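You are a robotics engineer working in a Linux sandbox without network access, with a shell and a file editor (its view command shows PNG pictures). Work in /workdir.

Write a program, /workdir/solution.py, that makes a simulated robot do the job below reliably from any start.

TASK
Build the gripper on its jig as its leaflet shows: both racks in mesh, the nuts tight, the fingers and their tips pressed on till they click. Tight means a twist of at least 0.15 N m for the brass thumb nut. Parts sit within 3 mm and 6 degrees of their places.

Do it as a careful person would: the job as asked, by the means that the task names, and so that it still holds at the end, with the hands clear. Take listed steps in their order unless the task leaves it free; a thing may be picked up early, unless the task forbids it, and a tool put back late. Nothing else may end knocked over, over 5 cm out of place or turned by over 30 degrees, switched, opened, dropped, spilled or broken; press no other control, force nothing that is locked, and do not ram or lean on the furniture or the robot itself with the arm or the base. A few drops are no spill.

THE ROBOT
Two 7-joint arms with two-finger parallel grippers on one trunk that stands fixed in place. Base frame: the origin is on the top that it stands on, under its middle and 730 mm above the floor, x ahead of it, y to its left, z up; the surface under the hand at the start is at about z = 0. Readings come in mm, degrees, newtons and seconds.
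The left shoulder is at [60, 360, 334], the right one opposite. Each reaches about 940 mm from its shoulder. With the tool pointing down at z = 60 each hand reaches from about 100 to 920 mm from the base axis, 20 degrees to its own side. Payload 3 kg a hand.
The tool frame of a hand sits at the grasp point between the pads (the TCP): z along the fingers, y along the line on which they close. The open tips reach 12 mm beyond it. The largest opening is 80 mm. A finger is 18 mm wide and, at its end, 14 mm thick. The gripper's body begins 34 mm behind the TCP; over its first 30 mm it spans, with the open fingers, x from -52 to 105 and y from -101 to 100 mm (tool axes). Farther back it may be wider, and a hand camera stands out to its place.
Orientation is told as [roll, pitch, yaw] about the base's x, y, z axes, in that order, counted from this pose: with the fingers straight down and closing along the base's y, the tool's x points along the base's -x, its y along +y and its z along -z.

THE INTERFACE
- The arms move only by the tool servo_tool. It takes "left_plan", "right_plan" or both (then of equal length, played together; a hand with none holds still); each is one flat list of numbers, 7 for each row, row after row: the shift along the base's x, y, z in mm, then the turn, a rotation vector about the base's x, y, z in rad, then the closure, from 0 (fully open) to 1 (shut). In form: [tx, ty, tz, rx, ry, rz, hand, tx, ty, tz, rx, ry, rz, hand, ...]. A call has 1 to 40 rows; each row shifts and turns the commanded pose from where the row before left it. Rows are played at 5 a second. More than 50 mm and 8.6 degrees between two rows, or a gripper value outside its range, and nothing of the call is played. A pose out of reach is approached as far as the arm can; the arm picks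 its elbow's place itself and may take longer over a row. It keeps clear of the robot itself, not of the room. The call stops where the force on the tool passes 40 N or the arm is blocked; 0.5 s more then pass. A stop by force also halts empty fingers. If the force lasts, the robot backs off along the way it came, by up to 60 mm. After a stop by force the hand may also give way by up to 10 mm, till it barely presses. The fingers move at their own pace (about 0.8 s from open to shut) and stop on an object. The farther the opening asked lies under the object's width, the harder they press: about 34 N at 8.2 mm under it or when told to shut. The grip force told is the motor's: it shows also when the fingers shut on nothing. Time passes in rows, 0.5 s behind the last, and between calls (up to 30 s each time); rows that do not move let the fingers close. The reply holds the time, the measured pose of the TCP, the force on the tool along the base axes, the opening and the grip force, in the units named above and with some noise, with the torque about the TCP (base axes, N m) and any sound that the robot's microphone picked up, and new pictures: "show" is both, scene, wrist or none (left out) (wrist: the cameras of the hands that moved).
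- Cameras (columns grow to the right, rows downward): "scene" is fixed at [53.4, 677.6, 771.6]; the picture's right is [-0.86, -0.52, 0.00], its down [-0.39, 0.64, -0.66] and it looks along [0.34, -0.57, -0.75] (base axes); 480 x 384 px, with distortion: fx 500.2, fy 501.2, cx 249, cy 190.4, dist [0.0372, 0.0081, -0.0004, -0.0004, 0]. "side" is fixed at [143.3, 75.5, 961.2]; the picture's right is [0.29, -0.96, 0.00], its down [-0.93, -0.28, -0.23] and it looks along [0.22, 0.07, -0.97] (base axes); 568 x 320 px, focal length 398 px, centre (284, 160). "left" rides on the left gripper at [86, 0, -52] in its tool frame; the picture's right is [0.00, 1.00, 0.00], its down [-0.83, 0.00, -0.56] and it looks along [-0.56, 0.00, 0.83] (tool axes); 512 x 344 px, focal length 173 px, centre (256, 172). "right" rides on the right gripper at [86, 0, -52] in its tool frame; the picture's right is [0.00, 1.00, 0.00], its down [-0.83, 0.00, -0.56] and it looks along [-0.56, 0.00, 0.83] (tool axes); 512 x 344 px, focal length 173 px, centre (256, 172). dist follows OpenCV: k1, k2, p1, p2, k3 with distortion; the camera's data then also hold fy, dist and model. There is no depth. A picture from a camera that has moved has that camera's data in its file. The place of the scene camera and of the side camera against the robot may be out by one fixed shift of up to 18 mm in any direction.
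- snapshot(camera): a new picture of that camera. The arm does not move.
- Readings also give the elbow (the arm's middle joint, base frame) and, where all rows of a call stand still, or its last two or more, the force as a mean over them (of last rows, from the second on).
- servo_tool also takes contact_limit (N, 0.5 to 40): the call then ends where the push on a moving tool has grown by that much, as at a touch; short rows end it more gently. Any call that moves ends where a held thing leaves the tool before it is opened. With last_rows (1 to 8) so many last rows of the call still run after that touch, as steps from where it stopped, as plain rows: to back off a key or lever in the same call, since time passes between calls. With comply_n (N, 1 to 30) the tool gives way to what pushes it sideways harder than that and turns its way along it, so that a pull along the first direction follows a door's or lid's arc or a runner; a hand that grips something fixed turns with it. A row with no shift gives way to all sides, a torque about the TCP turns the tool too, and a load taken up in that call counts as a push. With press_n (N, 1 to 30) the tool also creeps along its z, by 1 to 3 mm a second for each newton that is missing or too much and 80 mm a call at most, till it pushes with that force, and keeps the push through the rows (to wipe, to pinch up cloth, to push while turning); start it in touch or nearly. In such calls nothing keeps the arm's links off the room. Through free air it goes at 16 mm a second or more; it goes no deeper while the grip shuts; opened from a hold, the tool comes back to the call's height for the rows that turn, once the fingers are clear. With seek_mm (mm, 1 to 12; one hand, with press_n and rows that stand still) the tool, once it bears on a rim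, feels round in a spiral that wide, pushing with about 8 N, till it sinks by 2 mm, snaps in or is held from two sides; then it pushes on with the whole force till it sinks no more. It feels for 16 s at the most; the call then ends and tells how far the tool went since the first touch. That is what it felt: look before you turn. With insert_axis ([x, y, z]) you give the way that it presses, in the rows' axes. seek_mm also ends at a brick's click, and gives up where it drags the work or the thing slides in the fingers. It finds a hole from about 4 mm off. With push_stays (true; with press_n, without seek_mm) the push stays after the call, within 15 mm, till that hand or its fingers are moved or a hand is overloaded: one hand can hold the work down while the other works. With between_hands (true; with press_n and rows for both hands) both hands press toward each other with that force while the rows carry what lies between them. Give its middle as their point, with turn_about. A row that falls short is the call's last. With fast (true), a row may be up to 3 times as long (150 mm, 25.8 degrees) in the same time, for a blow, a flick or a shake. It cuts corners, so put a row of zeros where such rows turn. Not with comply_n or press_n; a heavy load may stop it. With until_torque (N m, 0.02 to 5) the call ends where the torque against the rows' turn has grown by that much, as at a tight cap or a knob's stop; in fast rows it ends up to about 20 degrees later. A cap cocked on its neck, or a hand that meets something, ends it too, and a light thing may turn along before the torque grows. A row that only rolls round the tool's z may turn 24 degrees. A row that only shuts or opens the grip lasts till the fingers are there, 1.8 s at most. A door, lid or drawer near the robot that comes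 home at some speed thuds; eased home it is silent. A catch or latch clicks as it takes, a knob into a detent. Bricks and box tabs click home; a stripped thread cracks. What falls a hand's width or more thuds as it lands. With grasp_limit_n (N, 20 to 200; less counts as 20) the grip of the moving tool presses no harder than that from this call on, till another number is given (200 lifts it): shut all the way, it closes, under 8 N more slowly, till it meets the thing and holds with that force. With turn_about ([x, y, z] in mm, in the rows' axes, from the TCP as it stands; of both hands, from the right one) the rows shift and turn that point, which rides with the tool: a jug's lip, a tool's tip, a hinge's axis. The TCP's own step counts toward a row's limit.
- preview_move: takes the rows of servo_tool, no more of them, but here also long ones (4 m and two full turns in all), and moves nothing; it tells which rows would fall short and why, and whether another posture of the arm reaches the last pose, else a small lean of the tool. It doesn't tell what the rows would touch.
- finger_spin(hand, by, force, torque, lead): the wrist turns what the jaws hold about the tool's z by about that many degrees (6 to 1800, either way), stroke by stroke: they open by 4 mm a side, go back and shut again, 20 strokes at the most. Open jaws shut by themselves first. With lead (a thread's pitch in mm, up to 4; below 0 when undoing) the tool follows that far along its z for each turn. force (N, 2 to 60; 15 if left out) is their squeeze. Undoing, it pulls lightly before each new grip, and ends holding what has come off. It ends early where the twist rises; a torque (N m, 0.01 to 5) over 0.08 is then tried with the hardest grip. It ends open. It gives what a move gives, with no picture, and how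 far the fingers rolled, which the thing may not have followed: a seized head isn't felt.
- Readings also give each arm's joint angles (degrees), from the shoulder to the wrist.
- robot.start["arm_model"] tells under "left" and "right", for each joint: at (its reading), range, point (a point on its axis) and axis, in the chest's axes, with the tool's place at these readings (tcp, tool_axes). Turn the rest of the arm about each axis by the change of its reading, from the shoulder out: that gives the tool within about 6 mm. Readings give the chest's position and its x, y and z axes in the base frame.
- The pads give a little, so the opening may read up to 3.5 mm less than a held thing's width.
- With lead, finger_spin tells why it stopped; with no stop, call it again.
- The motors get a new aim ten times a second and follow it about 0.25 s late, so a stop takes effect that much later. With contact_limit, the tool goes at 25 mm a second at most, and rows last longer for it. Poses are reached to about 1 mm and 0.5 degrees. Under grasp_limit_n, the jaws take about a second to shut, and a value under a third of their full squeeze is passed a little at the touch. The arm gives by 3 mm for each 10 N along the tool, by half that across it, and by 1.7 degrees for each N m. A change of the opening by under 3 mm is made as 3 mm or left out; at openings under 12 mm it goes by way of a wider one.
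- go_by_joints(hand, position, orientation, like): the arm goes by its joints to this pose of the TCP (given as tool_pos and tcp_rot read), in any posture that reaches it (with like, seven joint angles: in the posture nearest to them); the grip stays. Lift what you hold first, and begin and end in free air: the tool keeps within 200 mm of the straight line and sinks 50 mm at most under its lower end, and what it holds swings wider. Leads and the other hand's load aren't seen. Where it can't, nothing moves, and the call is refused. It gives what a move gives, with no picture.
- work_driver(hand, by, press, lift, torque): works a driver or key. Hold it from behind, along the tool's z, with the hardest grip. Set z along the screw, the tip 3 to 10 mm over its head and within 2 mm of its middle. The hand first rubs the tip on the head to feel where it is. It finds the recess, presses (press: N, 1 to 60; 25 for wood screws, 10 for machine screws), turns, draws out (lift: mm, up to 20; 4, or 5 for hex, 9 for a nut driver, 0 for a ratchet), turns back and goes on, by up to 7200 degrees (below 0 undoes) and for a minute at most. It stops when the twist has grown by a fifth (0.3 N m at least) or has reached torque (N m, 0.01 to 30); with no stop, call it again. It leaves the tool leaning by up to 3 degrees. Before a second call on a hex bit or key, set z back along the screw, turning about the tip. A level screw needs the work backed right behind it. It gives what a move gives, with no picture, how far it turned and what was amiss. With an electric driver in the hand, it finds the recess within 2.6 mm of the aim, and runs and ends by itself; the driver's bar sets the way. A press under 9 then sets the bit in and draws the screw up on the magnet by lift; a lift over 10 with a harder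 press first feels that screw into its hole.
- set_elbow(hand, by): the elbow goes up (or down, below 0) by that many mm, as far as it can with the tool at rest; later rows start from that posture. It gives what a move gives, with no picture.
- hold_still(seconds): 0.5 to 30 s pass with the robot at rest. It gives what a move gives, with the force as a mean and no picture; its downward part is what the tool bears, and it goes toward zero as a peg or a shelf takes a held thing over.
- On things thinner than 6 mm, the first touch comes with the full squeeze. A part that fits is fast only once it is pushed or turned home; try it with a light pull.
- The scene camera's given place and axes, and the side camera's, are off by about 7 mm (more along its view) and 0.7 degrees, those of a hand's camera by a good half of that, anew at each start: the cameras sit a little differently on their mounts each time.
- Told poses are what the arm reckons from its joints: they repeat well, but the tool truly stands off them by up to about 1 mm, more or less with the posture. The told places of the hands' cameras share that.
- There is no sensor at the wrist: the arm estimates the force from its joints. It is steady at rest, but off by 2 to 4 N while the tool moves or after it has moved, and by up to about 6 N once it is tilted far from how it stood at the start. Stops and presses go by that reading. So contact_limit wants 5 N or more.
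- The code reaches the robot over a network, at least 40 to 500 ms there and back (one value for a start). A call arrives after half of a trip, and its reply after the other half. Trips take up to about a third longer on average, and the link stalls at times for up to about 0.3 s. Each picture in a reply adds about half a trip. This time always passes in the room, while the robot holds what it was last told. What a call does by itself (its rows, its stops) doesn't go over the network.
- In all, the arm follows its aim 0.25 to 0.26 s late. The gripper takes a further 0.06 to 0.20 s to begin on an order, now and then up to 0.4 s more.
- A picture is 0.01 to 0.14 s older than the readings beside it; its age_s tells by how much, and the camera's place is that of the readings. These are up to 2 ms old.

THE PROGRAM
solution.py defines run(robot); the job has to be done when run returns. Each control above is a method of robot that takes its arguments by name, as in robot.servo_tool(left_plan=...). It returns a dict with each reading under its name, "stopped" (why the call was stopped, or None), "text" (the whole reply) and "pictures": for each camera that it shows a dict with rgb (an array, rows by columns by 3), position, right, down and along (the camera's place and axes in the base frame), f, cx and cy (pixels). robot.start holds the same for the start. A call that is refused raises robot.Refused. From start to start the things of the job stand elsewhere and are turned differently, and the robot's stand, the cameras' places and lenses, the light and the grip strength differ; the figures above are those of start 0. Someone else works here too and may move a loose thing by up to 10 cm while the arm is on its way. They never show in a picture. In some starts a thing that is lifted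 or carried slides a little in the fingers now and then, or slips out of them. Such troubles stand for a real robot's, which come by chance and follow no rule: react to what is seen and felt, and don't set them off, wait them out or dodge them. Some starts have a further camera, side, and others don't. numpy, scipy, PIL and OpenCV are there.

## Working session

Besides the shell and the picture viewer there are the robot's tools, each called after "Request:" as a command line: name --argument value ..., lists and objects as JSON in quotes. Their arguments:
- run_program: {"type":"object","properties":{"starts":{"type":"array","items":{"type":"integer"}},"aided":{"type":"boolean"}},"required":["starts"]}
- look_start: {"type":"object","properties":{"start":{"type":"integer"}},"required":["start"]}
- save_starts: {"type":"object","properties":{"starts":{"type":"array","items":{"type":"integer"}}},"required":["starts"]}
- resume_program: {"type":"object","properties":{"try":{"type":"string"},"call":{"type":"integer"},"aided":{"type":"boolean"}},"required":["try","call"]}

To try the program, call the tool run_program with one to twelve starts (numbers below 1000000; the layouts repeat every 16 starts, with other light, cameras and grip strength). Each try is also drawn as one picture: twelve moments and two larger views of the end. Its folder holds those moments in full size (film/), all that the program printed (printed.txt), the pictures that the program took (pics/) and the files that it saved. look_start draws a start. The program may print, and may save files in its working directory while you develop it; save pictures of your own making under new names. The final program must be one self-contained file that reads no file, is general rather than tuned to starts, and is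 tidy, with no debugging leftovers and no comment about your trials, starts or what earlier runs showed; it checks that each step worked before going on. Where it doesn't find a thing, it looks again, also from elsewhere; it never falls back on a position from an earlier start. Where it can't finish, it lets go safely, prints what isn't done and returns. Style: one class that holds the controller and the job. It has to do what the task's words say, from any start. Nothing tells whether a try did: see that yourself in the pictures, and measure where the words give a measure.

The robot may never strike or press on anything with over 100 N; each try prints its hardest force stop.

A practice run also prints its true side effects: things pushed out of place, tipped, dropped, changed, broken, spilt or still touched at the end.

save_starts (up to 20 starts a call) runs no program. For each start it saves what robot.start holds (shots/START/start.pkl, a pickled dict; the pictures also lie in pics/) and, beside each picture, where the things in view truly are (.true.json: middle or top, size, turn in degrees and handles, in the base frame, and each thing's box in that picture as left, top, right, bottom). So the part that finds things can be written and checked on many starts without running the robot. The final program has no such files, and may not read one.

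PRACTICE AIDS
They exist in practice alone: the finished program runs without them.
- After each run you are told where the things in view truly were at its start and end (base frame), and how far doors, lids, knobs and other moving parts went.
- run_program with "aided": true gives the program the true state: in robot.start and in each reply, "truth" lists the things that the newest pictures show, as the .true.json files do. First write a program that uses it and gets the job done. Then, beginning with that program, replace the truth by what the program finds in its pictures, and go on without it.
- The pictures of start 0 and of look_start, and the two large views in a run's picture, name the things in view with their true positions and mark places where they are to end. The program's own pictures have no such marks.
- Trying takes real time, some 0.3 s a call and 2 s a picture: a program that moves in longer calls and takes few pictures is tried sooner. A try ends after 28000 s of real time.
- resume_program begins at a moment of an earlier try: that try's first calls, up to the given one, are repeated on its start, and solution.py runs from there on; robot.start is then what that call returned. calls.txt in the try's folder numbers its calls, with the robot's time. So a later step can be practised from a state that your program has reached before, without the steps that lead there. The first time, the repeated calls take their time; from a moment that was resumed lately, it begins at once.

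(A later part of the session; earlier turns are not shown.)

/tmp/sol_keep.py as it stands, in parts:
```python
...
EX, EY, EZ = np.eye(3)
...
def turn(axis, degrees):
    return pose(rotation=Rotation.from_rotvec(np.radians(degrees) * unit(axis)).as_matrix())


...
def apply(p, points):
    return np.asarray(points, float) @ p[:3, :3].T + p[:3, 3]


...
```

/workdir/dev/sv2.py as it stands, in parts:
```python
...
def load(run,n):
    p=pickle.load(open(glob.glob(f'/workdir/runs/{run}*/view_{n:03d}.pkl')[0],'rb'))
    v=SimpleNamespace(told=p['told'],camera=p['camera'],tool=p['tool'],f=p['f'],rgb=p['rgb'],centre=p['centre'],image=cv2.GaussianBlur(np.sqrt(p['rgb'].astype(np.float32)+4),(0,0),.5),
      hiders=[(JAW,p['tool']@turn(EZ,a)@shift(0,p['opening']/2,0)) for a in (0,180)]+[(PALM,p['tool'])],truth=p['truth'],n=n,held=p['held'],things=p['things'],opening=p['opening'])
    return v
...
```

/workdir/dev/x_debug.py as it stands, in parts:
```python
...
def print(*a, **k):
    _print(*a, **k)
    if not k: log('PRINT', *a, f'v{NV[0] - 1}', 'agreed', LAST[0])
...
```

```bash
cd /workdir; ls runs | tail -30; for s in 51 53 52; do echo "=== $s"; awk '/DONE second nut/{f=1} f' runs/024_start$s/log.txt | grep -vE "shade|preview" | cut -c1-230 | head -90; done
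```

```text
012_start22
012_start23
012_start24
013_start25
013_start26
013_start27
013_start29
014_start18
015_start32
015_start34
015_start36
015_start37
016_start37
017_start37
018_start37
019_start37
020_start32
021_start44
021_start46
021_start47
021_start49
022_start50
022_start51
022_start52
022_start53
023_start51
024_start51
024_start52
024_start53
024_start54
=== 51
DONE second nut #1005 t=1818.2 cpu=91
  refit finger v143 [-0.5  1.8  0.8 -0.   0.  -0.4] 0.87 est-true [1.6 1.3 1.4] yaw -127.0/53.0 tilt 101.9/103
  take True 1  lean 34.0 w 16.9 spot [array([303., 283.])] #1020
  set_down [298. 263.  71.] #1027
  FLIPPED [52.3, 43.6, 26.3, 113.3, -127.6, 62.3, -34.1]
  refit finger v145 [1.5 0.6 0.9 0.  0.  0.5] 0.92 est-true [0.2 0.1 0.9] yaw 30.5/-150.0 tilt 0.0/0
  take True 1  lean 0.0 w 18.0 spot [] #1046
  held v147 [-0.7 -0.6 -0.8  0.2  0.  -0.1] 0.76 0.36 est-true [0.8 0.5 1.2] yaw -89.0/91.0 tilt 0.7/1
  assembly [-0.3 -0.   0.2  0.  -0.6  0.4] seat [ 0.3 -4.1 -0.  -0.   1.7  0.1] 0.81
    sink (18, 3) False at [ 0.   0.2 18.4 -0.  -0.2  0. ]
  held v148 [ 0.1 -0.3  0.1 -0.   0.   0.1] 0.78 0.39 est-true [0.4 1.1 1.9] yaw -89.1/91.0 tilt 0.8/1
  assembly [-0.3 -0.1  0.5 -0.  -0.5  0.4] seat [-0.1  0.1  0.  -0.   0.3  0. ] 0.76
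    sink (10, 1.2) False at [-0.1  0.5 10.  -0.1  0.2 -0.2]
    sink (3, 2.5) False at [ 0.   0.5  3.  -0.1  0.2 -0.2]
    sink (-3.5, 1.2) True at [-0.2  0.7  1.6  0.3  0.1 -0.2]
   #1061 28 z 139.4 F [-5.0, -2.6, 26.6] w 18.0 | heard: snap
    push (28,) at [-2.   1.5  0.4  0.3  0.3  0.3]
  assembly [-0.5 -0.1  1.   0.2 -0.4  0.4] seat [-0.   3.1  0.  -0.   0.1 -0. ] 0.45
  confirm v149 [-0.6 -1.7  0.1 -0.3 -2.7  0.2] 0.74 est-true [0.9 0.4 1.7] yaw -88.7/91.0 tilt 1.5/3
DONE first finger #1064 t=1918.3 cpu=97
  refit finger v151 [ 0.5  1.4  2.3  0.5 -0.2  0.2] 0.87 est-true [ 0.3 -0.2  1.7] yaw 89.5/-90.0 tilt 102.4/103
  take True 1  lean 35.0 w 16.6 spot [array([413., -37.])] #1081
  set_down [416. -58.  66.] #1087
  FLIPPED [-52.3, 70.0, 61.3, 143.5, 154.3, 28.5, -61.4]
  lose finger [411. -37.   0.] from jig [  14. -163.]
PRINT Trying again: a finger is not where it was. v152 agreed 0.23
  rest finger [418. -26.   1.] [0. 0. 1.] est-true [0.7 0.4 0.9] yaw 59.4/-121.0 tilt 0.0/0
find_again missing [] v160 #1118
  refit finger v162 [-0.4 -0.3  0.7 -0.  -0.   0.1] 0.9 est-true [0.3 0.1 1.7] yaw 59.6/-121.0 tilt 0.0/0
  take True 1  lean 0.0 w 18.0 spot [] #1133
  held v164 [-0.1 -0.8 -0.1  0.1 -0.  -0.1] 0.85 0.44 est-true [0.7 0.2 1.7] yaw 90.9/-89.0 tilt 0.4/0
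  assembly [-0.  -0.1  0.8  0.  -0.6  0.3] seat [-0.   0.6 -0.   0.  -0.8  0. ] 0.72
    sink (18, 3) False at [ 0.3  3.6 17.7  0.2  0.  -0. ]
  held v165 [ 0.1  0.4  0.2 -0.1 -0.   0. ] 0.88 0.67 est-true [0.5 0.9 1.5] yaw 90.3/-90.0 tilt 1.0/1
  assembly [-0.3 -0.3  0.6  0.  -0.5  0.3] seat [-0.3  0.2 -0.  -0.   0.1 -0. ] 0.73
    sink (10, 1.2) False at [ 0.3  0.1 11.   0.2 -0.  -0. ]
    sink (3, 2.5) False at [ 0.3  0.7  3.   0.2 -0.  -0. ]
    sink (-3.5, 1.2) True at [ 0.8  0.4  1.9  0.2 -0.  -0. ]
   #1151 28 z 130.9 F [-1.9, -1.4, 27.5] w 18.0 | heard: snap
    push (28,) at [ 2.1 -1.5  0.1  0.3 -0.3  0.1]
  assembly [-0.3 -0.5  0.9 -0.  -0.4  0.3] seat [-0.  -0.2  0.   0.  -0.2  0. ] 0.58
  confirm v166 [ 0.2  1.8  0.1 -0.5  1.6  0.3] 0.9 est-true [0.2 1.6 0.9] yaw 90.8/-90.0 tilt 0.5/0
DONE second finger #1154 t=2098.3 cpu=118
  study tip v168 est-true [-0.6  0.8  1.3] yaw 172.9/-83.0 tilt 90.0/90
  refit tip v170 [ 0.7  1.3 -0.1  0.  -0.  -0.3] 0.82 est-true [0.2 2.1 1.2] yaw 97.3/-83.0 tilt 90.0/90
  take True 1  lean 30.0 w 23.4 spot [] #1178
  held v172 [ 0.2  0.1  0.3 -0.1 -0.   0. ] 0.65 0.28 est-true [-0.3 -1.6  1. ] yaw -88.5/-89.0 tilt 1.6/2
  assembly [ 0.5 -1.4 -0.7  0.  -0.7  0.2] seat [-0.4  0.7 -0.   0.8 -1.5  0.3] 0.75
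    sink (22, 3) False at [ 1.6 -3.9 21.8  0.2  0.3 -0. ]
  held v173 [-0.   0.1 -0.  -0.1 -0.   0.1] 0.67 0.27 est-true [-0.7 -1.3  0.5] yaw -88.8/-89.0 tilt 3.6/4
  assembly [ 0.4 -1.4 -0.7  0.  -0.7  0.2] seat [ 0.1 -0.1  0.  -0.  -0.1  0.2] 0.71
    sink (14, 1.2) True at [-0.4  0.4 18.5  0.2  0.1 -0.4]
   #1195 8 3 z 153.6 F [-1.6, 1.4, 1.7] w 24.5 | the right tool went since the first touch: [0.5, -0.4, -10.4] stopped in row 10: it sank and bears again, or is held from two sides
    push (8,) at [ 0.4  0.6  8.1  0.4  0.5 -0.4]
   #1196 28 z 148.0 F [-7.6, -4.2, 28.9] w 24.5 | heard: snap
    push (28,) at [-0.2  0.3  2.6  0.4  1.2  0. ]
  assembly [ 0.2 -1.6 -0.5 -0.1 -0.5  0.3] seat [ 0.4  0.3  0.  -0.   0.8  0.1] 0.66
  confirm v174 [-1.   1.3  0.1 -0.7 -0.7  0.1] 0.61 est-true [ 0.5 -0.6 -1.6] yaw -88.2/-88.0 tilt 3.0/4
DONE first tip #1199 t=2182.4 cpu=121
  FLIPPED [1.5, 17.8, 45.5, 136.0, 115.3, 32.6, 20.4]
  study tip v177 est-true [0.5 0.1 1.5] yaw -21.6/90.0 tilt 90.0/90
  refit tip v179 [ 0.8 -2.  -0.1 -0.   0.  -0.1] 0.86 est-true [ 1.3 -1.9  1.4] yaw -32.6/90.0 tilt 90.0/90
  take True 0  lean 30.0 w 23.4 spot [] #1230
  held v181 [ 0.2 -0.1  0.3  0.  -0.  -0. ] 0.49 0.48 est-true [0.2 0.9 2.2] yaw -89.3/91.0 tilt 0.6/1
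  assembly [-0.5  1.8  1.1  0.4  0.   0.5] seat [ 0.1 -0.3  0.  -0.  -0.  -0.2] 0.74
    sink (22, 3) False at [-0.9 -1.  22.1  0.3 -0.1 -0.1]
  held v182 [ 0.2  0.   0.3  0.   0.  -0. ] 0.42 0.34 est-true [0.5 0.7 2.8] yaw -89.4/91.0 tilt 0.3/0
  assembly [-0.5  1.7  1.2  0.3  0.   0.4] seat [ 0.  -0.1  0.  -0.1 -0.1 -0.1] 0.76
    sink (14, 1.2) True at [-0.3  0.8 17.3 -0.1  0.3 -0. ]
   #1247 8 3 z 156.3 F [-0.5, -0.2, -1.4] w 24.5 | the left tool went since the first touch: [-0.5, -0.3, -9.9] stopped in row 10: it sank and bears again, or is held from two sides
    push (8,) at [ 0.4  1.   7.1  0.1 -0.1 -0.1]
   #1248 28 z 150.5 F [-1.5, 1.0, 26.8] w 24.5 | heard: snap
    push (28,) at [ 0.4  3.6  1.5  0.1 -0.9  0.1]
  assembly [-0.4  1.3  1.2  0.   0.   0.4] seat [ 0.4 -5.7  0.  -0.9  1.1  0.1] 0.62
  confirm v183 [-0.1  3.2 -0.1 -0.  -0.1 -0.1] 0.47 est-true [ 2.8 -0.2 -0.6] yaw 90.6/90.0 tilt 2.0/2
DONE second tip #1251 t=2291.8 cpu=124
centre False v185 #1268 [(array([-1.2, -0.7,  0.1, -2.4, -0.1,  0.3]), 'est-true [-0.6 -1.3  1.7] yaw 91.3/91.0 tilt 3.1/4'), (array([-3.8,  0.1,  0.1, -1.1,  0.1, -0.3]), 'est-true [-0.1  3.6  1.4] yaw -89.3/-89.0 tilt 0.4/0')]
centre True v187 #1276 [(array([-1. , -0.7,  0.1, -2.4, -0.1,  0.5]), 'est-true [-0.5 -1.4  1.3] yaw 90.9/91.0 tilt 3.1/4'), (array([-0.1, -0.2,  0. , -1.1,  0.1,  0.2]), 'est-true [ 0.2 -0.1  1.1] yaw -89.4/-89.0 tilt 0.6/0')]
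PRINT The gripper is built. v187 agreed 0.19
=== 53
DONE second nut #846 t=1162.2 cpu=65
  refit finger v104 [ 0.2  0.9 -0.   0.  -0.   0.4] 0.84 est-true [-0.2 -0.1 -0.6] yaw 88.5/-91.0 tilt 101.9/103
  take True 1  lean 20.0 w 17.0 spot [array([355., -43.])] #865
DROP finger [373.4 -44.5  61.1] jig [396.2 125.7]
  lose finger [373. -44.  61.] from jig [ -23. -170.]
PRINT Trying again: the finger slipped out of the fingers. v104 agreed 0.84
  rest finger [351. -67.   9.] [ 1.  0. -0.] est-true [-0.1 -0.7 -0.2] yaw -47.2/133.0 tilt 90.6/91
find_again missing [] v112 #897
  refit finger v114 [-1.3  0.4  0.2 -0.   0.   0.5] 0.84 est-true [-1.2 -0.1  0.1] yaw -46.5/133.0 tilt 90.6/91
  take True 1  lean 46.0 w 17.0 spot [array([451., -45.])] #912
  set_down [434. -41.  69.] #919
  FLIPPED [14.7, 22.1, 23.0, 137.2, 149.5, 21.5, -174.3]
  refit finger v116 [-1.1 -0.2 -0.4  0.  -0.  -0.1] 0.84 est-true [-0.2 -0.4 -0.4] yaw -120.1/60.0 tilt 0.0/0
  take True 1  lean 0.0 w 17.9 spot [] #936
  held v118 [-0.4  0.6 -0.5 -0.1 -0.   0.1] 0.65 0.32 est-true [ 0.1 -0.3  0. ] yaw -89.7/90.0 tilt 0.4/0
  assembly [-0.1 -0.1  0.9  0.1 -0.5  0.3] seat [ 0.2 -1.5  0.  -0.  -0.   0.1] 0.68
    sink (18, 3) False at [ 0.8 -0.4 18.2  0.1 -0.1 -0. ]
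  held v119 [-0.   0.2 -0.1  0.   0.   0. ] 0.73 0.58 est-true [ 0.2 -0.2 -0. ] yaw -89.7/90.0 tilt 0.4/0
  assembly [-0.1 -0.1  0.8  0.1 -0.5  0.2] seat [ 0.  -0.1  0.  -0.   0.1  0. ] 0.7
    sink (10, 1.2) False at [-0.2  0.2 10.4 -0.3  0.3 -0. ]
    sink (3, 2.5) False at [-0.1  0.2  3.  -0.3  0.3 -0. ]
    sink (-3.5, 1.2) True at [-0.2  0.8  1.9 -0.3  0.3 -0. ]
   #954 28 z 129.0 F [-7.4, -8.8, 29.1] w 17.9 | heard: snap
    push (28,) at [-1.9  0.6  0.5  0.1  0.5 -0.1]
  assembly [-0.3  0.4  0.9  0.2 -0.3  0.1] seat [-0.   1.2  0.   0.   0.2 -0. ] 0.54
  confirm v120 [-0.4  0.4  0.1 -0.4 -3.6 -0.3] 0.8 est-true [-0.3  0.7 -1.5] yaw -90.1/90.0 tilt 2.7/2
DONE first finger #957 t=1344.4 cpu=86
  refit finger v122 [ 0.6  0.8  0.4  0.   0.  -0.7] 0.87 est-true [-0.3 -0.3 -0.3] yaw 164.5/-15.0 tilt 101.9/103
  take True 1  lean 19.0 w 17.0 spot [array([435., -37.])] #974
  set_down [442. -53.  68.] #981
  FLIPPED [15.5, 23.9, 13.4, 147.1, 147.5, 57.0, 0.0]
  lose finger [436. -35.   0.] from jig [  39. -160.]
PRINT Trying again: a finger is not where it was. v123 agreed 0.12
  rest finger [431. -43.  -0.] [ 0. -0.  1.] est-true [-0.1 -0.2 -0.5] yaw 59.3/-120.0 tilt 0.0/0
find_again missing [] v131 #1013
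  refit finger v133 [-0.3 -0.  -0.4  0.  -0.   1.4] 0.87 est-true [-0.3 -0.  -0.8] yaw 60.8/-120.0 tilt 0.0/0
  take True 1  lean 8.0 w 17.9 spot [] #1024
  held v135 [-0.3  0.7 -0.4 -0.   0.   0. ] 0.82 0.42 est-true [ 0.1 -0.7 -0.4] yaw 90.0/-90.0 tilt 0.7/1
  assembly [ 0.  -0.4  1.  -0.1 -0.7  0.1] seat [ 0.3  1.4 -0.  -0.  -1.3  0.1] 0.68
    sink (18, 3) False at [ 0.3 -0.1 17.9 -0.1  0.1  0.1]
  held v136 [-0.1 -0.  -0.1  0.1  0.  -0. ] 0.78 0.66 est-true [ 0.5 -0.3  0.3] yaw 90.0/-90.0 tilt 2.1/2
  assembly [ 0.1 -0.4  1.2 -0.1 -0.7 -0. ] seat [ 0.2  0.4 -0.  -0.  -0.9  0. ] 0.58
    sink (10, 1.2) False at [-0.1 -0.6 10.2  0.2 -0.2  0.1]
    sink (3, 2.5) False at [ 0.6 -0.4  3.4  0.2 -0.2  0.1]
    sink (-3.5, 1.2) True at [ 1.1 -0.3  1.9  0.3 -0.2  0.1]
   #1042 28 z 115.3 F [-4.5, -8.9, 27.5] w 17.9 | heard: snap
    push (28,) at [ 2.1 -1.2 -0.2  0.8 -0.5  0.4]
  assembly [-0.1 -0.2  0.9 -0.1 -0.4 -0. ] seat [ 0.1  0.7  0.  -0.   0.1  0. ] 0.71
  confirm v137 [-0.4  0.6 -0.1 -0.5  2.1  0.5] 0.88 est-true [-0.1  0.4 -1.4] yaw 90.4/-90.0 tilt 0.6/0
DONE second finger #1045 t=1490.7 cpu=105
  study tip v140 est-true [ 0.5 -0.8  0.9] yaw 5.6/153.0 tilt 90.0/90
  refit tip v142 [ 0.3 -0.3 -1.1  0.   0.   0.3] 0.8 est-true [ 0.8 -1.1 -0.2] yaw 14.3/153.0 tilt 90.0/90
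  take True 1  lean 15.0 w 23.7 spot [array([284.,  -8.])] #1071
DROP tip [288.5 -16.2  39.5] jig [397.1 124.3]
  set_down [290. -17.  57.] #1081
  refit tip v144 [-1.7  1.3 -0.5 -0.  -0.  -0.7] 0.75 est-true [-1.2 -0.1 -1. ] yaw 128.3/132.0 tilt 90.0/90
  take True 1  lean 30.0 w 23.7 spot [] #1097
  held v146 [-0.3 -0.8 -0.3  0.1 -0.  -0.1] 0.52 0.41 est-true [-0.1 -0.5 -1.2] yaw -90.3/-91.0 tilt 2.7/3
  assembly [-1.1  0.8  1.5 -0.1 -0.2 -0. ] seat [ 0.  -0.9  0.   0.5 -0.4  0.2] 0.67
    sink (22, 3) False at [-0.7 -1.3 22.  -0.2  0.1 -0.3]
  held v147 [ 0.4  0.   0.5 -0.2 -0.   0.1] 0.6 0.48 est-true [ 0.1  0.5 -0.9] yaw -90.5/-91.0 tilt 2.7/3
  assembly [-0.9  0.8  1.7 -0.2 -0.2 -0.1] seat [-0.2 -0.  -0.   0.2  0.   0. ] 0.67
    sink (14, 1.2) False at [ 0.8  0.1 13.3 -0.2 -0.1 -0.1]
    sink (3, 2.5) True at [ 0.6  0.3  6.3 -0.2 -0.2  0. ]
   #1114 28 z 141.6 F [-4.9, -3.1, 27.1] w 24.6 | heard: snap
    push (28,) at [-0.3  1.   0.4  0.2  0.6  0.2]
  assembly [-0.8  0.9  0.7 -0.2 -0.1  0.1] seat [-0.   0.4  0.   0.2 -0.   0.3] 0.74
  confirm v148 [-0.6  1.3 -0.   0.3 -0.4  0.2] 0.56 est-true [ 0.   1.5 -2.6] yaw -89.4/-90.0 tilt 3.3/4
DONE first tip #1117 t=1588.7 cpu=111
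  FLIPPED [9.6, 16.9, 37.4, 135.7, 116.2, 33.5, 22.4]
  study tip v153 est-true [-0.8 -0.   0.7] yaw 52.7/-129.0 tilt 90.0/90
  refit tip v155 [ 0.   0.3 -1.2  0.  -0.   0.1] 0.78 est-true [-0.8  0.3 -0.5] yaw 43.5/-129.0 tilt 90.0/90
  take True 0  lean 30.0 w 23.7 spot [] #1154
  held v157 [-0.3 -0.  -0.4  0.1  0.  -0. ] 0.44 0.33 est-true [ 0.5 -0.1 -0.5] yaw -89.6/90.0 tilt 0.9/1
  assembly [-0.1  0.8  2.2  0.3 -0.2  0.3] seat [ 0.1 -0.2 -0.  -0.3 -0.3 -0.3] 0.78
    sink (22, 3) False at [ 0.4  0.2 22.4 -0.3 -0.1  0.1]
  held v158 [-0.3  0.3 -0.5 -0.1 -0.   0.1] 0.52 0.47 est-true [-0.   1.3  0.3] yaw -89.6/90.0 tilt 0.4/0
  assembly [-0.1  0.8  1.9  0.3 -0.3  0.3] seat [-0.1  0.1  0.   0.1  0.2 -0.2] 0.71
    sink (14, 1.2) False at [ 0.2  0.5 13.8  0.3  0.4  0.2]
    sink (3, 2.5) True at [0.4 0.8 6.7 0.5 0.3 0.2]
   #1171 28 z 147.5 F [0.6, -2.2, 27.3] w 24.6 | heard: snap
    push (28,) at [-0.4  2.1  0.6 -0.1 -0.5 -0.2]
  assembly [-0.2  0.5  2.4  0.1 -0.2  0.3] seat [ 0.1  0.1 -0.  -0.1  0.4  0. ] 0.67
  confirm v159 [-0.3  0.5  0.1 -0.2 -0.2 -0.4] 0.5 est-true [-0.5  1.9 -1.2] yaw 89.8/90.0 tilt 0.8/1
DONE second tip #1174 t=1686.2 cpu=115
centre False v161 #1189 [(array([-1.6, -0.6,  0.1, -2.4, -0. ,  0. ]), 'est-true [-1.6  0.   0.2] yaw 90.1/91.0 tilt 2.7/4'), (array([-4.1,  0.3,  0. , -0.2,  0. ,  0.3]), 'est-true [-0.5  4.1  0. ] yaw -89.6/-89.0 tilt 0.1/0')]
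centre True v163 #1197 [(array([-1.7, -0.6,  0.1, -2.2,  0. , -0. ]), 'est-true [-1.7 -0.   0.2] yaw 90.0/91.0 tilt 2.7/4'), (array([-0.9,  0.1,  0.1, -0.7,  0.1,  0.3]), 'est-true [-0.6  1.  -0.1] yaw -89.7/-89.0 tilt 0.3/0')]
PRINT The gripper is built. v163 agreed 0.15
=== 52
DONE second nut #967 t=1679.3 cpu=101
  refit finger v133 [-0.1 -0.1  0.2  0.  -0.   0.1] 0.89 est-true [-0.   1.   0.5] yaw 34.8/-145.0 tilt 101.9/103
  take True 1  lean 19.0 w 17.2 spot [array([335., 323.])] #986
  set_down [332. 306.  78.] #993
  FLIPPED [57.3, 48.9, 21.0, 103.3, -130.8, 64.9, -33.8]
  refit finger v135 [-3.1 -1.  -0.1  0.  -0.  -0.3] 0.88 est-true [-0.1  0.5 -0.1] yaw 29.7/-150.0 tilt 0.0/0
  take True 1  lean 0.0 w 17.9 spot [] #1010
  held v137 [-0.2  0.1 -0.3  0.  -0.  -0. ] 0.64 0.34 est-true [-0.8 -0.1  0.5] yaw -90.0/90.0 tilt 0.9/1
  assembly [-0.1  0.2  0.6  0.5 -0.7  0.1] seat [-0.2 -0.3  0.  -0.   0.7  0. ] 0.83
    sink (18, 3) False at [ 0.4 -0.7 19.   0.   0.2  0.2]
  held v138 [-0.4 -0.2 -0.5  0.1 -0.  -0. ] 0.75 0.41 est-true [-0.   0.5  1.3] yaw -90.0/90.0 tilt 0.8/1
  assembly [-0.1  0.1  0.5  0.5 -0.8  0.1] seat [-0.1 -0.1  0.  -0.   0.3  0. ] 0.79
    sink (10, 1.2) False at [ 0.1 -0.7  9.6 -0.2 -0.1  0.2]
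    sink (3, 2.5) False at [ 0.5 -0.2  3.  -0.2 -0.1  0.2]
    sink (-3.5, 1.2) True at [ 0.3  0.1  2.8 -0.2 -0.1  0.2]
   #1028 28 z 115.0 F [-1.6, -5.1, 25.6] w 17.9 | heard: snap
    push (28,) at [-1.8  0.5  1.4  0.6  0.2  0.1]
  assembly [ 0.   0.3  0.2  0.5 -0.6  0.1] seat [ 0.1  0.1  0.  -0.   0.3  0. ] 0.5
  confirm v139 [-1.5  2.1  0.1  0.2  2.1  0.5] 0.46 est-true [ 2.2  0.9 -0.1] yaw -89.7/90.0 tilt 2.7/4
DONE first finger #1031 t=1795.2 cpu=106
  refit finger v141 [-0.1  0.5  0.4 -0.  -0.  -0. ] 0.86 est-true [-0.1  1.2  0.1] yaw 41.0/-139.0 tilt 101.9/103
  take True 1  lean 18.0 w 17.4 spot [array([358., 269.])] #1048
  set_down [358. 235.  50.] #1054
  refit finger v143 [ 0.4  0.4  0.4  0.  -0.  -0.8] 0.88 est-true [-0.2  0.4  0.1] yaw 119.2/-61.0 tilt 101.9/103
  take True 1  lean 20.0 w 17.2 spot [array([209., 151.])] #1070
  set_down [202. 168.  67.] #1077
  lose finger [208. 149.   0.] from jig [-139.   73.]
PRINT Trying again: a finger is not where it was. v144 agreed 0.29
  rest finger [212. 157.  -0.] [-0. -0.  1.] est-true [-0.9  0.1 -0.1] yaw -119.9/60.0 tilt 0.0/0
find_again missing [] v152 #1107
  refit finger v154 [ 0.2  0.1 -0.1  0.  -0.  -0.2] 0.86 est-true [-0.7  0.3 -0.2] yaw -120.1/60.0 tilt 0.0/0
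  take True 1  lean 7.0 w 17.9 spot [] #1121
  held v156 [-1.2  0.3 -1.8 -0.1 -0.   0.1] 0.87 0.48 est-true [-0.5 -0.1  1.1] yaw 89.7/-90.0 tilt 0.3/1
  assembly [-0.5 -0.5  0.6  0.3 -0.7  0.2] seat [-0.2 -0.   0.   0.  -0.2 -0. ] 0.74
    sink (18, 3) False at [ 0.4 -0.  18.2  0.2  0.1  0.3]
  held v157 [-0.  -0.  -0.   0.1 -0.  -0. ] 0.79 0.53 est-true [-0.5  0.2  0.5] yaw 90.2/-90.0 tilt 0.7/1
  assembly [-0.5 -0.6  0.4  0.2 -0.6  0. ] seat [-0.2 -0.1  0.   0.  -0.3  0. ] 0.73
    sink (10, 1.2) False at [-0.1  0.2 10.2 -0.1  0.2  0. ]
    sink (3, 2.5) False at [ 0.5  0.1  3.1 -0.1  0.2  0. ]
    sink (-3.5, 1.2) True at [ 0.5  0.1  3.1 -0.1  0.2  0. ]
   #1139 28 z 114.5 F [-0.3, -4.2, 27.6] w 17.9 | heard: snap
    push (28,) at [ 1.7 -1.6  1.   0.1 -0.   0.1]
  assembly [-0.4  0.2  0.7  0.5 -0.5 -0. ] seat [-0.2 -6.4 -0.1 -0.  -1.   0. ] 0.28
  assembly [-0.1  0.1  0.3  0.3 -0.4  0.2] seat [ 0.3  3.6  0.1  0.   0.3 -0. ] 0.5
  confirm v159 [ 0.8  4.6  0.4 -0.5  3.1  0.1] 0.81 est-true [-0.1  1.2 -0.9] yaw 90.0/-90.0 tilt 1.5/1
DONE second finger #1146 t=2024.5 cpu=131
  study tip v162 est-true [-1.3  0.1  0.5] yaw -30.1/142.0 tilt 90.0/90
  refit tip v164 [ 0.9 -0.2  0.1 -0.  -0.  -0.3] 0.76 est-true [-0.4 -0.2  0.6] yaw -14.7/142.0 tilt 90.0/90
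  take True 1  lean 30.0 w 23.7 spot [] #1172
  held v166 [ 0.3  0.   0.4 -0.   0.   0. ] 0.58 0.47 est-true [-0.3 -0.1  0.1] yaw -89.4/-89.0 tilt 3.2/3
  assembly [-0.2  0.1  0.8  0.1 -0.4 -0.1] seat [-0.4 -2.8  0.  -0.4 -1.2 -0.1] 0.59
    sink (22, 3) False at [ 1.5 -1.3 22.1 -0.4 -0.   0.1]
  held v167 [ 0.1  0.   0.2 -0.   0.   0. ] 0.61 0.46 est-true [-0.8 -0.6  0.4] yaw -89.9/-90.0 tilt 2.0/2
  assembly [-0.3  0.1  0.7  0.  -0.3 -0.1] seat [ 0.3 -0.1 -0.   0.8 -3.1  0.1] 0.69
    sink (14, 1.2) True at [-0.5 -0.  17.5 -0.2 -0.1 -0.1]
   #1188 8 3 z 152.8 F [2.0, 0.1, 2.7] w 24.7 | the right tool went since the first touch: [-0.5, -0.4, -10.8] stopped in row 10: it sank and bears again, or is held from two sides
    push (8,) at [ 0.1 -0.9  6.3 -0.1  0.1  0.2]
   #1189 28 z 148.6 F [-0.7, -3.2, 26.2] w 24.7 | heard: snap
    push (28,) at [-0.4  0.2  2.2  0.4  0.7  0.1]
  assembly [-0.6  0.5  0.3  0.3  0.  -0.3] seat [ 0.2  0.4  0.  -0.1  0.3 -0. ] 0.73
  confirm v168 [-0.3  0.5  0.   0.1 -0.3  0.1] 0.52 est-true [ 1.6  0.6 -2.1] yaw -90.0/-90.0 tilt 1.5/3
DONE first tip #1192 t=2110.9 cpu=134
  FLIPPED [-20.3, 8.4, 66.6, 148.7, 118.8, 37.3, 21.8]
  study tip v171 est-true [-1.1  0.6  0.2] yaw -176.7/-32.0 tilt 90.0/90
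  refit tip v173 [ 0.1  0.2  0.2 -0.   0.  -0.7] 0.88 est-true [-1.   0.9  0.4] yaw -132.3/-32.0 tilt 90.0/90
  take True 1  lean 15.0 w 23.7 spot [array([332., -78.])] #1218
  set_down [327. -86.  48.] #1224
  refit tip v175 [-0.3  0.6  0.5  0.   0.  -0.2] 0.76 est-true [-0.7  0.5  0. ] yaw 132.5/60.0 tilt 90.0/90
  take True 1  lean 30.0 w 23.7 spot [] #1240
  held v177 [-0.3  0.4 -0.3 -0.1 -0.   0.1] 0.76 0.37 est-true [-0.4  1.6 -1. ] yaw 89.6/90.0 tilt 2.1/1
  assembly [ 0.7 -0.   0.9  0.3 -1.   0.1] seat [ 0.4  0.1  0.   0.2  1.2 -0. ] 0.85
    sink (22, 3) False at [ 0.2  0.4 22.2 -0.1  0.2  0.2]
  held v178 [-0.1  0.1 -0.1  0.  -0.  -0. ] 0.65 0.45 est-true [-0.8  0.8 -0.2] yaw 90.1/90.0 tilt 2.1/1
  assembly [ 0.6  0.   1.   0.3 -0.9  0.1] seat [ 0.3  0.  -0.   0.1 -0.2  0.1] 0.84
    sink (14, 1.2) False at [ 0.3 -0.7 14.2  0.   0.2 -0.3]
    sink (3, 2.5) True at [ 0.2 -0.5  9.9  0.   0.2 -0.3]
   #1257 28 z 141.8 F [3.2, -5.3, 27.2] w 24.7 | heard: snap
    push (28,) at [ 0.8 -2.2  0.6  0.2  0.4 -0.2]
  assembly [ 0.1  0.   1.7  0.2 -0.9  0.1] seat [ 0.1  0.  -0.  -0.2  0.4  0.5] 0.82
  confirm v179 [-0.1 -0.7  0.1  0.4 -0.2 -0.1] 0.65 est-true [-2.1  0.3 -0.7] yaw 90.4/90.0 tilt 2.3/2
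DONE second tip #1260 t=2235.7 cpu=140
centre False v181 #1278 [(array([-0.4, -0.4,  0.1, -2.6,  0. ,  0.2]), 'est-true [-0.5  0.   0.9] yaw 90.2/90.0 tilt 3.1/4'), (array([-3.4, -0.3,  0.1, -4.2,  0. ,  0.2]), 'est-true [0.5 3.3 0.7] yaw -89.9/-89.0 tilt 3.7/4')]
centre True v183 #1286 [(array([-0.5, -0.6,  0.1, -2. ,  0. ,  0.1]), 'est-true [-0.1 -0.3  0.1] yaw 90.1/90.0 tilt 2.5/4'), (array([-1.5, -0.1,  0. , -4. , -0. ,  0.1]), 'est-true [ 0.6  1.1 -0. ] yaw -89.9/-89.0 tilt 3.5/4')]
PRINT The gripper is built. v183 agreed 0.16
```

```bash
cd /workdir; ls runs/024_start51 | grep -v view_ | head -30; cat runs/024_start51/printed.txt | tail -20; ls runs/024_start51/film | head -20; ls *.txt *.md notes* 2>/dev/null; ls
```

```text
calls.txt
film
film.png
log.txt
pics
printed.txt
solution.py
Trying again: a housing is not where it was.
Trying again: the pinion slipped out of the fingers.
Trying again: the rack slipped out of the fingers.
Trying again: the cover slipped out of the fingers.
Trying again: the nut slipped out of the fingers.
Trying again: a nut is not where it was.
Trying again: a finger is not where it was.
The gripper is built.
00_0s.png
01_62s.png
02_133s.png
03_206s.png
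04_333s.png
05_520s.png
06_797s.png
07_988s.png
08_1220s.png
09_1501s.png
10_1945s.png
11_2350s.png
dev
pics
rep.sh
runs
shots
solution.py
start0
v
```

```bash
cd /workdir/dev; cat > s4.py <<'EOF'
# s4.py RUN: truth history of jaw parts relative to the jig
from sv2 import *
for run in sys.argv[1:]:
    last=None
    for n in range(len(glob.glob(f'/workdir/runs/{run}*/view_*.pkl'))):
        v=load(run,n)
        if not v.truth: continue
        j=[t for t in v.truth if 'jig' in t['name']]
        if j: J=np.array(j[0]['centre'])
        s=[(t['name'].split()[-1][-6:],*[round(float(x),1) for x in (t['centre'][0]-J[0],t['centre'][1]-J[1],t['centre'][2])],t['tilt']) for t in v.truth if t['name'].split()[-1] in('rack','finger','fingertip','cover') and 70<t['centre'][2]<150 and np.linalg.norm(t['centre'][:2]-J[:2])<50]
        if any(x[0]=='finger' for x in s) and s!=last: print(run,n,v.held[0] if v.held else '-',*s)
        last=s
EOF
python3 s4.py 024_start51 024_start52 024_start53 | sed "s/'//g" | cut -c1-250
```

```text
Traceback (most recent call last):
  File "/workdir/dev/s4.py", line 10, in <module>
    s=[(t['name'].split()[-1][-6:],*[round(float(x),1) for x in (t['centre'][0]-J[0],t['centre'][1]-J[1],t['centre'][2])],t['tilt']) for t in v.truth if t['name'].split()[-1] in('rack','finger','fingertip','cover') and 70<t['centre'][2]<150 and np.linalg.norm(t['centre'][:2]-J[:2])<50]
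                                                                                                                                                                                                                                                                                    ^
NameError: name 'J' is not defined. Did you mean: 'j'?
```

```bash
cd /workdir/dev; python3 -c "
from sv2 import *
v=load('024_start51',183)
for t in v.truth: print({k:t[k] for k in t if k!='box'})
"; cat sv2.py
```

```text
{'name': 'gear motor', 'centre': [397.0, 125.0, 52.0], 'size': [25.0, 25.0, 63.0], 'yaw': 12.0, 'tilt': 0, 'foot_top_z': [20.0, 83.0]}
{'name': 'motor housing', 'centre': [396.0, 124.0, 43.0], 'size': [48.0, 82.0, 35.0], 'yaw': -90.0, 'tilt': 0, 'foot_top_z': [26.0, 61.0]}
{'name': 'rack guide', 'centre': [397.0, 125.0, 68.0], 'size': [116.0, 82.0, 14.0], 'yaw': -89.0, 'tilt': 0, 'foot_top_z': [61.0, 75.0]}
{'name': 'brass pinion', 'centre': [397.0, 126.0, 77.0], 'size': [23.0, 23.0, 24.0], 'yaw': -172.0, 'tilt': 0, 'foot_top_z': [65.0, 89.0]}
{'name': 'slotted cover', 'centre': [396.0, 125.0, 78.0], 'size': [116.0, 82.0, 6.0], 'yaw': -89.0, 'tilt': 0, 'foot_top_z': [75.0, 81.0]}
{'name': 'toothed rack', 'centre': [383.0, 144.0, 81.0], 'size': [56.0, 11.0, 32.0], 'yaw': -89.0, 'tilt': 0, 'foot_top_z': [65.0, 97.0]}
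{'name': 'toothed rack', 'centre': [411.0, 109.0, 81.0], 'size': [56.0, 11.0, 32.0], 'yaw': 91.0, 'tilt': 4, 'foot_top_z': [65.0, 97.0]}
{'name': 'brass thumb nut', 'centre': [364.0, 125.0, 89.0], 'size': [20.0, 20.0, 16.0], 'yaw': 29.0, 'tilt': 0, 'foot_top_z': [81.0, 97.0]}
{'name': 'gripper finger', 'centre': [401.0, 88.0, 115.0], 'size': [19.0, 32.0, 62.0], 'yaw': 91.0, 'tilt': 4, 'foot_top_z': [83.0, 147.0]}
{'name': 'rubber fingertip', 'centre': [396.0, 160.0, 142.0], 'size': [15.0, 25.0, 22.0], 'yaw': 90.0, 'tilt': 2, 'foot_top_z': [130.0, 153.0]}
{'name': 'brass thumb nut', 'centre': [430.0, 125.0, 89.0], 'size': [20.0, 20.0, 16.0], 'yaw': 68.0, 'tilt': 0, 'foot_top_z': [81.0, 97.0]}
{'name': 'gripper finger', 'centre': [390.0, 164.0, 116.0], 'size': [19.0, 32.0, 62.0], 'yaw': -90.0, 'tilt': 0, 'foot_top_z': [85.0, 147.0]}
{'name': 'rubber fingertip', 'centre': [393.0, 93.0, 141.0], 'size': [15.0, 25.0, 22.0], 'yaw': -89.0, 'tilt': 4, 'foot_top_z': [129.0, 153.0]}
{'name': 'gripper leaflet', 'centre': [646.0, 125.0, 133.0], 'size': [420.0, 193.0, 265.0], 'yaw': -90.0, 'tilt': 0, 'foot_top_z': [0.0, 265.0]}
{'name': 'turntable base', 'centre': [407.0, -545.0, 48.0], 'size': [250.0, 140.0, 97.0], 'yaw': -90.0, 'tilt': 0, 'foot_top_z': [0.0, 97.0]}
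{'name': 'black knurled nut', 'centre': [257.0, -540.0, 8.0], 'size': [22.0, 22.0, 16.0], 'yaw': -90.0, 'tilt': 0, 'foot_top_z': [0.0, 16.0]}
# sv2.py RUN n[:half] ...   crops of dumped views round the TCP with the program's overlay
from lab import *
KB={'jig':JIG,'motor':MOTOR,'housing':HOUSING,'guide':GUIDE,'pinion':PINION,'rack':RACK,'cover':COVER,'nut':NUT,'finger':FINGER,'tip':TIP}
def load(run,n):
    p=pickle.load(open(glob.glob(f'/workdir/runs/{run}*/view_{n:03d}.pkl')[0],'rb'))
    v=SimpleNamespace(told=p['told'],camera=p['camera'],tool=p['tool'],f=p['f'],rgb=p['rgb'],centre=p['centre'],image=cv2.GaussianBlur(np.sqrt(p['rgb'].astype(np.float32)+4),(0,0),.5),
      hiders=[(JAW,p['tool']@turn(EZ,a)@shift(0,p['opening']/2,0)) for a in (0,180)]+[(PALM,p['tool'])],truth=p['truth'],n=n,held=p['held'],things=p['things'],opening=p['opening'])
    return v
if __name__=='__main__':
  ims=[]; plain=os.environ.get('PLAIN')
  for a in sys.argv[2:]:
    n,*h=a.split(':'); v=load(sys.argv[1],int(n)); half=float(h[0]) if h else 60; dz=float(h[1]) if len(h)>1 else 25
    items=[] if plain else ([(KB[v.held[0]],v.tool@v.held[1])] if v.held else [])+[(KB[k],p) for k,p,b in v.things if k in os.environ.get("K","").split(",")]
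    if half==0: im=cv2.resize(np.ascontiguousarray(v.rgb[...,::-1]),(500,336)); im=cv2.copyMakeBorder(im,82,82,0,0,0)
    else: im=overlay(v,items,apply(v.tool,(0,0,dz)),half,500)
    cv2.putText(im,str(n),(5,20),0,.7,(255,255,255),2); ims.append(im)
  cv2.imwrite('../v/a.png',grid(ims,3))
```

View /workdir/runs/024_start51/film.png

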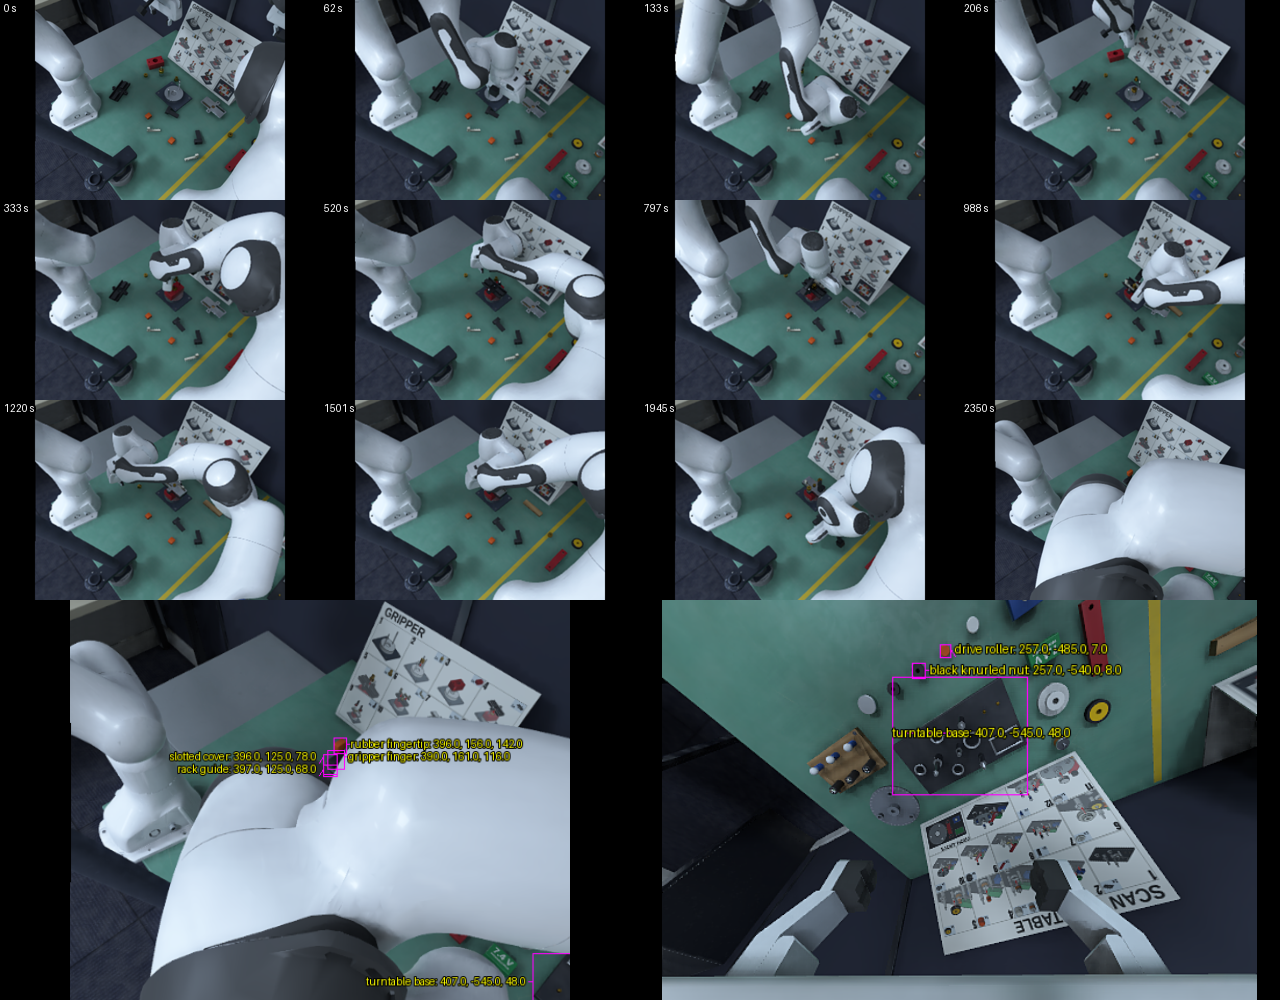

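```bash
cd /workdir; ls start0 start0/pics shots/0 shots/0/pics pics | head -60; python3 -c "
import json,glob
for f in glob.glob('shots/0/pics/*scene*.true.json'):
    d=json.load(open(f)); print(json.dumps(d)[:3000])
"
```

```text
pics:

shots/0:
pics
start.pkl

shots/0/pics:
000_left.json
000_left.png
000_left.true.json
000_right.json
000_right.png
000_right.true.json
000_scene.json
000_scene.png
000_scene.true.json
000_side.json
000_side.png
000_side.true.json

start0:
pics

start0/pics:
000_left.json
000_left.png
000_right.json
000_right.png
000_scene.json
000_scene.png
000_side.json
000_side.png
{"time_s": 0.0, "things": [{"name": "gear motor", "centre": [509.0, 129.0, 32.0], "size": [25.0, 25.0, 63.0], "yaw": 24.0, "tilt": 0, "foot_top_z": [0.0, 63.0], "box": [194, 165, 209, 190]}, {"name": "motor housing", "centre": [273.0, 350.0, 18.0], "size": [48.0, 82.0, 35.0], "yaw": -82.0, "tilt": 0, "foot_top_z": [0.0, 35.0], "box": [216, 293, 272, 344]}, {"name": "rack guide", "centre": [162.0, 117.0, 7.0], "size": [116.0, 82.0, 14.0], "yaw": -133.0, "tilt": 0, "foot_top_z": [0.0, 14.0], "box": [326, 231, 364, 269]}, {"name": "brass pinion", "centre": [270.0, 248.0, 12.0], "size": [23.0, 23.0, 24.0], "yaw": -47.0, "tilt": 0, "foot_top_z": [0.0, 24.0], "box": [269, 268, 282, 285]}, {"name": "slotted cover", "centre": [482.0, 5.0, 15.0], "size": [116.0, 82.0, 6.0], "yaw": -90.0, "tilt": 0, "foot_top_z": [12.0, 18.0], "box": [221, 131, 266, 171]}, {"name": "toothed rack", "centre": [516.0, 220.0, 16.0], "size": [56.0, 11.0, 32.0], "yaw": -78.0, "tilt": 0, "foot_top_z": [0.0, 32.0], "box": [166, 201, 182, 225]}, {"name": "toothed rack", "centre": [373.0, 314.0, 16.0], "size": [56.0, 11.0, 32.0], "yaw": -1.0, "tilt": 0, "foot_top_z": [0.0, 32.0], "box": [194, 269, 222, 288]},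 {"name": "brass thumb nut", "centre": [362.0, -5.0, 8.0], "size": [20.0, 20.0, 16.0], "yaw": 179.0, "tilt": 0, "foot_top_z": [0.0, 16.0], "box": [289, 164, 299, 175]}, {"name": "gripper finger", "centre": [297.0, 68.0, 6.0], "size": [19.0, 32.0, 62.0], "yaw": 14.0, "tilt": 103, "foot_top_z": [-10.0, 22.0], "box": [291, 195, 323, 215]}, {"name": "rubber fingertip", "centre": [370.0, -58.0, 8.0], "size": [15.0, 25.0, 22.0], "yaw": -63.0, "tilt": 90, "foot_top_z": [0.0, 15.0], "box": [296, 148, 308, 160]}, {"name": "brass thumb nut", "centre": [314.0, -14.0, 8.0], "size": [20.0, 20.0, 16.0], "yaw": 165.0, "tilt": 0, "foot_top_z": [0.0, 16.0], "box": [312, 170, 322, 180]}, {"name": "gripper finger", "centre": [399.0, 55.0, 6.0], "size": [19.0, 32.0, 62.0], "yaw": -86.0, "tilt": 103, "foot_top_z": [-10.0, 22.0], "box": [252, 171, 278, 195]}, {"name": "rubber fingertip", "centre": [300.0, 161.0, 8.0], "size": [15.0, 25.0, 22.0], "yaw": -19.0, "tilt": 90, "foot_top_z": [0.0, 15.0], "box": [275, 228, 292, 244]}, {"name": "gripper leaflet", "centre": [646.0, 175.0, 133.0], "size": [420.0, 193.0, 265.0], "yaw": -90.0, "tilt": 0, "foot_top_z": [0.0, 265.0], "box": [29, 42, 228, 267]}, {"name": "idler wheel", "centre": [487.0, -230.0, 6.0], "size": [44.0, 44.0, 12.0], "yaw": -90.0, "tilt": 0, "foot_top_z": [0.0, 12.0], "box": [282, 88, 300, 103]}]}
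```

```bash
cd /workdir/dev; cat > s4.py <<'EOF'
# s4.py RUN: truth history of jaw parts relative to the jig (lateral/tilt per side)
from sv2 import *
for d in sorted(sum((glob.glob(f'/workdir/runs/{r}*') for r in sys.argv[1:]),[])):
    run=os.path.basename(d); last=None; J=None; out=[]
    for n in range(len(glob.glob(d+'/view_*.pkl'))):
        try: p=pickle.load(open(f'{d}/view_{n:03d}.pkl','rb'))
        except Exception: continue
        T=p['truth']
        if not T: continue
        g=[t for t in T if t['name']=='slotted cover' and abs(t['centre'][2]-78)<1.5]
        if not g: continue
        J=np.array(g[0]['centre']); R=turn(EZ,-g[0]['yaw']-90)
        s=[]
        for side in (1,-1):
            for name in ('toothed rack','gripper finger','rubber fingertip'):
                for t in T:
                    c=apply(R,t['centre']-J)
                    if t['name']==name and -5<c[2]<70 and abs(c[0])<20 and abs(c[1])<60 and (c[0]*-side>0 if name=='toothed rack' else c[1]*side>0):
                        s.append(f"{name.split()[-1][-3:]}({-side*c[0]:.0f},{side*c[1]:.0f},t{t['tilt']})")
            s.append('|')
        if s!=last and any('ger' in x for x in s): out.append(f"  {n} {p['held'][0] if p['held'] else '-'} "+' '.join(s))
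        last=s
    if out: print(run); print('\n'.join(out[-int(os.environ.get('N',99)):]))
EOF
N=1 python3 s4.py 00 01 02; python3 s4.py 024_start51 024_start52 024_start53
```

```text
014_start18
  87 - ack(13,16,t0) | ack(14,15,t4) ger(4,35,t4) |
015_start32
  145 - ack(12,-1,t0) ger(5,20,t0) tip(-3,45,t90) | ack(14,-3,t3) ger(6,17,t3) |
020_start32
  29 - ack(13,15,t0) ger(5,36,t0) tip(-2,31,t1) | ack(15,12,t4) ger(4,32,t4) tip(-3,28,t4) |
021_start44
  115 - ack(13,18,t4) ger(3,38,t4) | ack(13,16,t4) ger(4,36,t4) |
021_start46
  118 - ack(13,15,t2) ger(4,36,t2) tip(-3,31,t1) | ack(14,14,t4) ger(4,35,t4) tip(-4,30,t4) |
021_start47
  139 tip ack(13,18,t4) ger(3,38,t4) | ack(14,18,t4) ger(2,36,t9) |
021_start49
  130 - ack(14,16,t4) ger(3,36,t4) tip(-5,32,t4) | ack(13,16,t4) ger(3,36,t4) |
024_start51
  186 - ack(13,15,t0) ger(5,36,t0) tip(-1,31,t2) | ack(15,16,t4) ger(4,37,t4) tip(-4,32,t4) |
024_start52
  182 - ack(13,17,t4) ger(3,37,t4) tip(-5,33,t2) | ack(14,15,t4) ger(4,35,t4) tip(-4,31,t3) |
024_start53
  162 - ack(13,16,t0) ger(5,36,t0) tip(-1,32,t1) | ack(15,17,t4) ger(4,37,t4) tip(-4,33,t4) |
024_start54
  288 - ack(13,-3,t4) ger(4,17,t4) | ack(13,-3,t3) ger(3,17,t3) tip(-4,13,t3) |
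024_start51
  148 finger ack(13,18,t0) | ack(14,19,t0) ger(7,40,t1) |
  149 - ack(13,18,t0) | ack(14,18,t3) ger(4,38,t3) |
  150 - ack(13,18,t0) | ack(14,18,t4) ger(4,38,t4) |
  165 finger ack(13,18,t0) ger(10,38,t1) | ack(14,18,t4) ger(4,38,t4) |
  166 - ack(13,19,t0) ger(5,39,t0) | ack(14,18,t4) ger(4,38,t4) |
  174 - ack(13,19,t0) ger(5,39,t0) | ack(15,16,t4) ger(4,36,t4) tip(-4,32,t4) |
  181 tip ack(13,19,t0) ger(5,39,t0) | ack(15,16,t4) ger(4,37,t4) tip(-4,32,t4) |
  183 - ack(13,19,t0) ger(5,39,t0) tip(-1,35,t2) | ack(15,16,t4) ger(4,37,t4) tip(-4,32,t4) |
  186 - ack(13,15,t0) ger(5,36,t0) tip(-1,31,t2) | ack(15,16,t4) ger(4,37,t4) tip(-4,32,t4) |
024_start52
  137 finger ack(14,18,t0) | ack(14,15,t0) ger(6,35,t1) |
  138 finger ack(14,18,t0) | ack(14,15,t0) ger(5,36,t1) |
  139 - ack(14,18,t0) | ack(13,13,t4) ger(4,34,t4) |
  156 finger ack(14,18,t0) ger(6,40,t1) | ack(13,13,t4) ger(4,34,t4) |
  157 finger ack(14,18,t0) ger(7,38,t1) | ack(13,13,t4) ger(4,34,t4) |
  158 - ack(13,19,t1) ger(5,39,t1) | ack(14,15,t4) ger(4,35,t4) |
  168 - ack(13,19,t2) ger(4,39,t2) | ack(14,15,t4) ger(4,35,t4) tip(-4,31,t3) |
  179 - ack(13,19,t4) ger(3,40,t4) tip(-5,35,t2) | ack(14,15,t4) ger(4,35,t4) tip(-4,31,t3) |
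  182 - ack(13,17,t4) ger(3,37,t4) tip(-5,33,t2) | ack(14,15,t4) ger(4,35,t4) tip(-4,31,t3) |
024_start53
  119 finger ack(13,18,t1) | ack(15,18,t0) ger(6,40,t0) |
  120 - ack(13,18,t1) | ack(15,17,t2) ger(5,38,t2) |
  121 - ack(13,18,t1) | ack(14,17,t4) ger(4,38,t4) |
  136 finger ack(13,18,t1) ger(7,38,t2) | ack(14,17,t4) ger(4,38,t4) |
  137 - ack(13,18,t0) ger(5,39,t0) | ack(14,17,t4) ger(4,38,t4) |
  138 - ack(13,19,t0) ger(5,39,t0) | ack(14,17,t4) ger(4,38,t4) |
  148 - ack(13,19,t0) ger(5,39,t0) | ack(15,17,t4) ger(4,37,t4) tip(-4,33,t4) |
  159 - ack(13,19,t0) ger(5,40,t0) tip(-1,35,t1) | ack(15,17,t4) ger(4,37,t4) tip(-4,33,t4) |
  162 - ack(13,16,t0) ger(5,36,t0) tip(-1,32,t1) | ack(15,17,t4) ger(4,37,t4) tip(-4,33,t4) |
```

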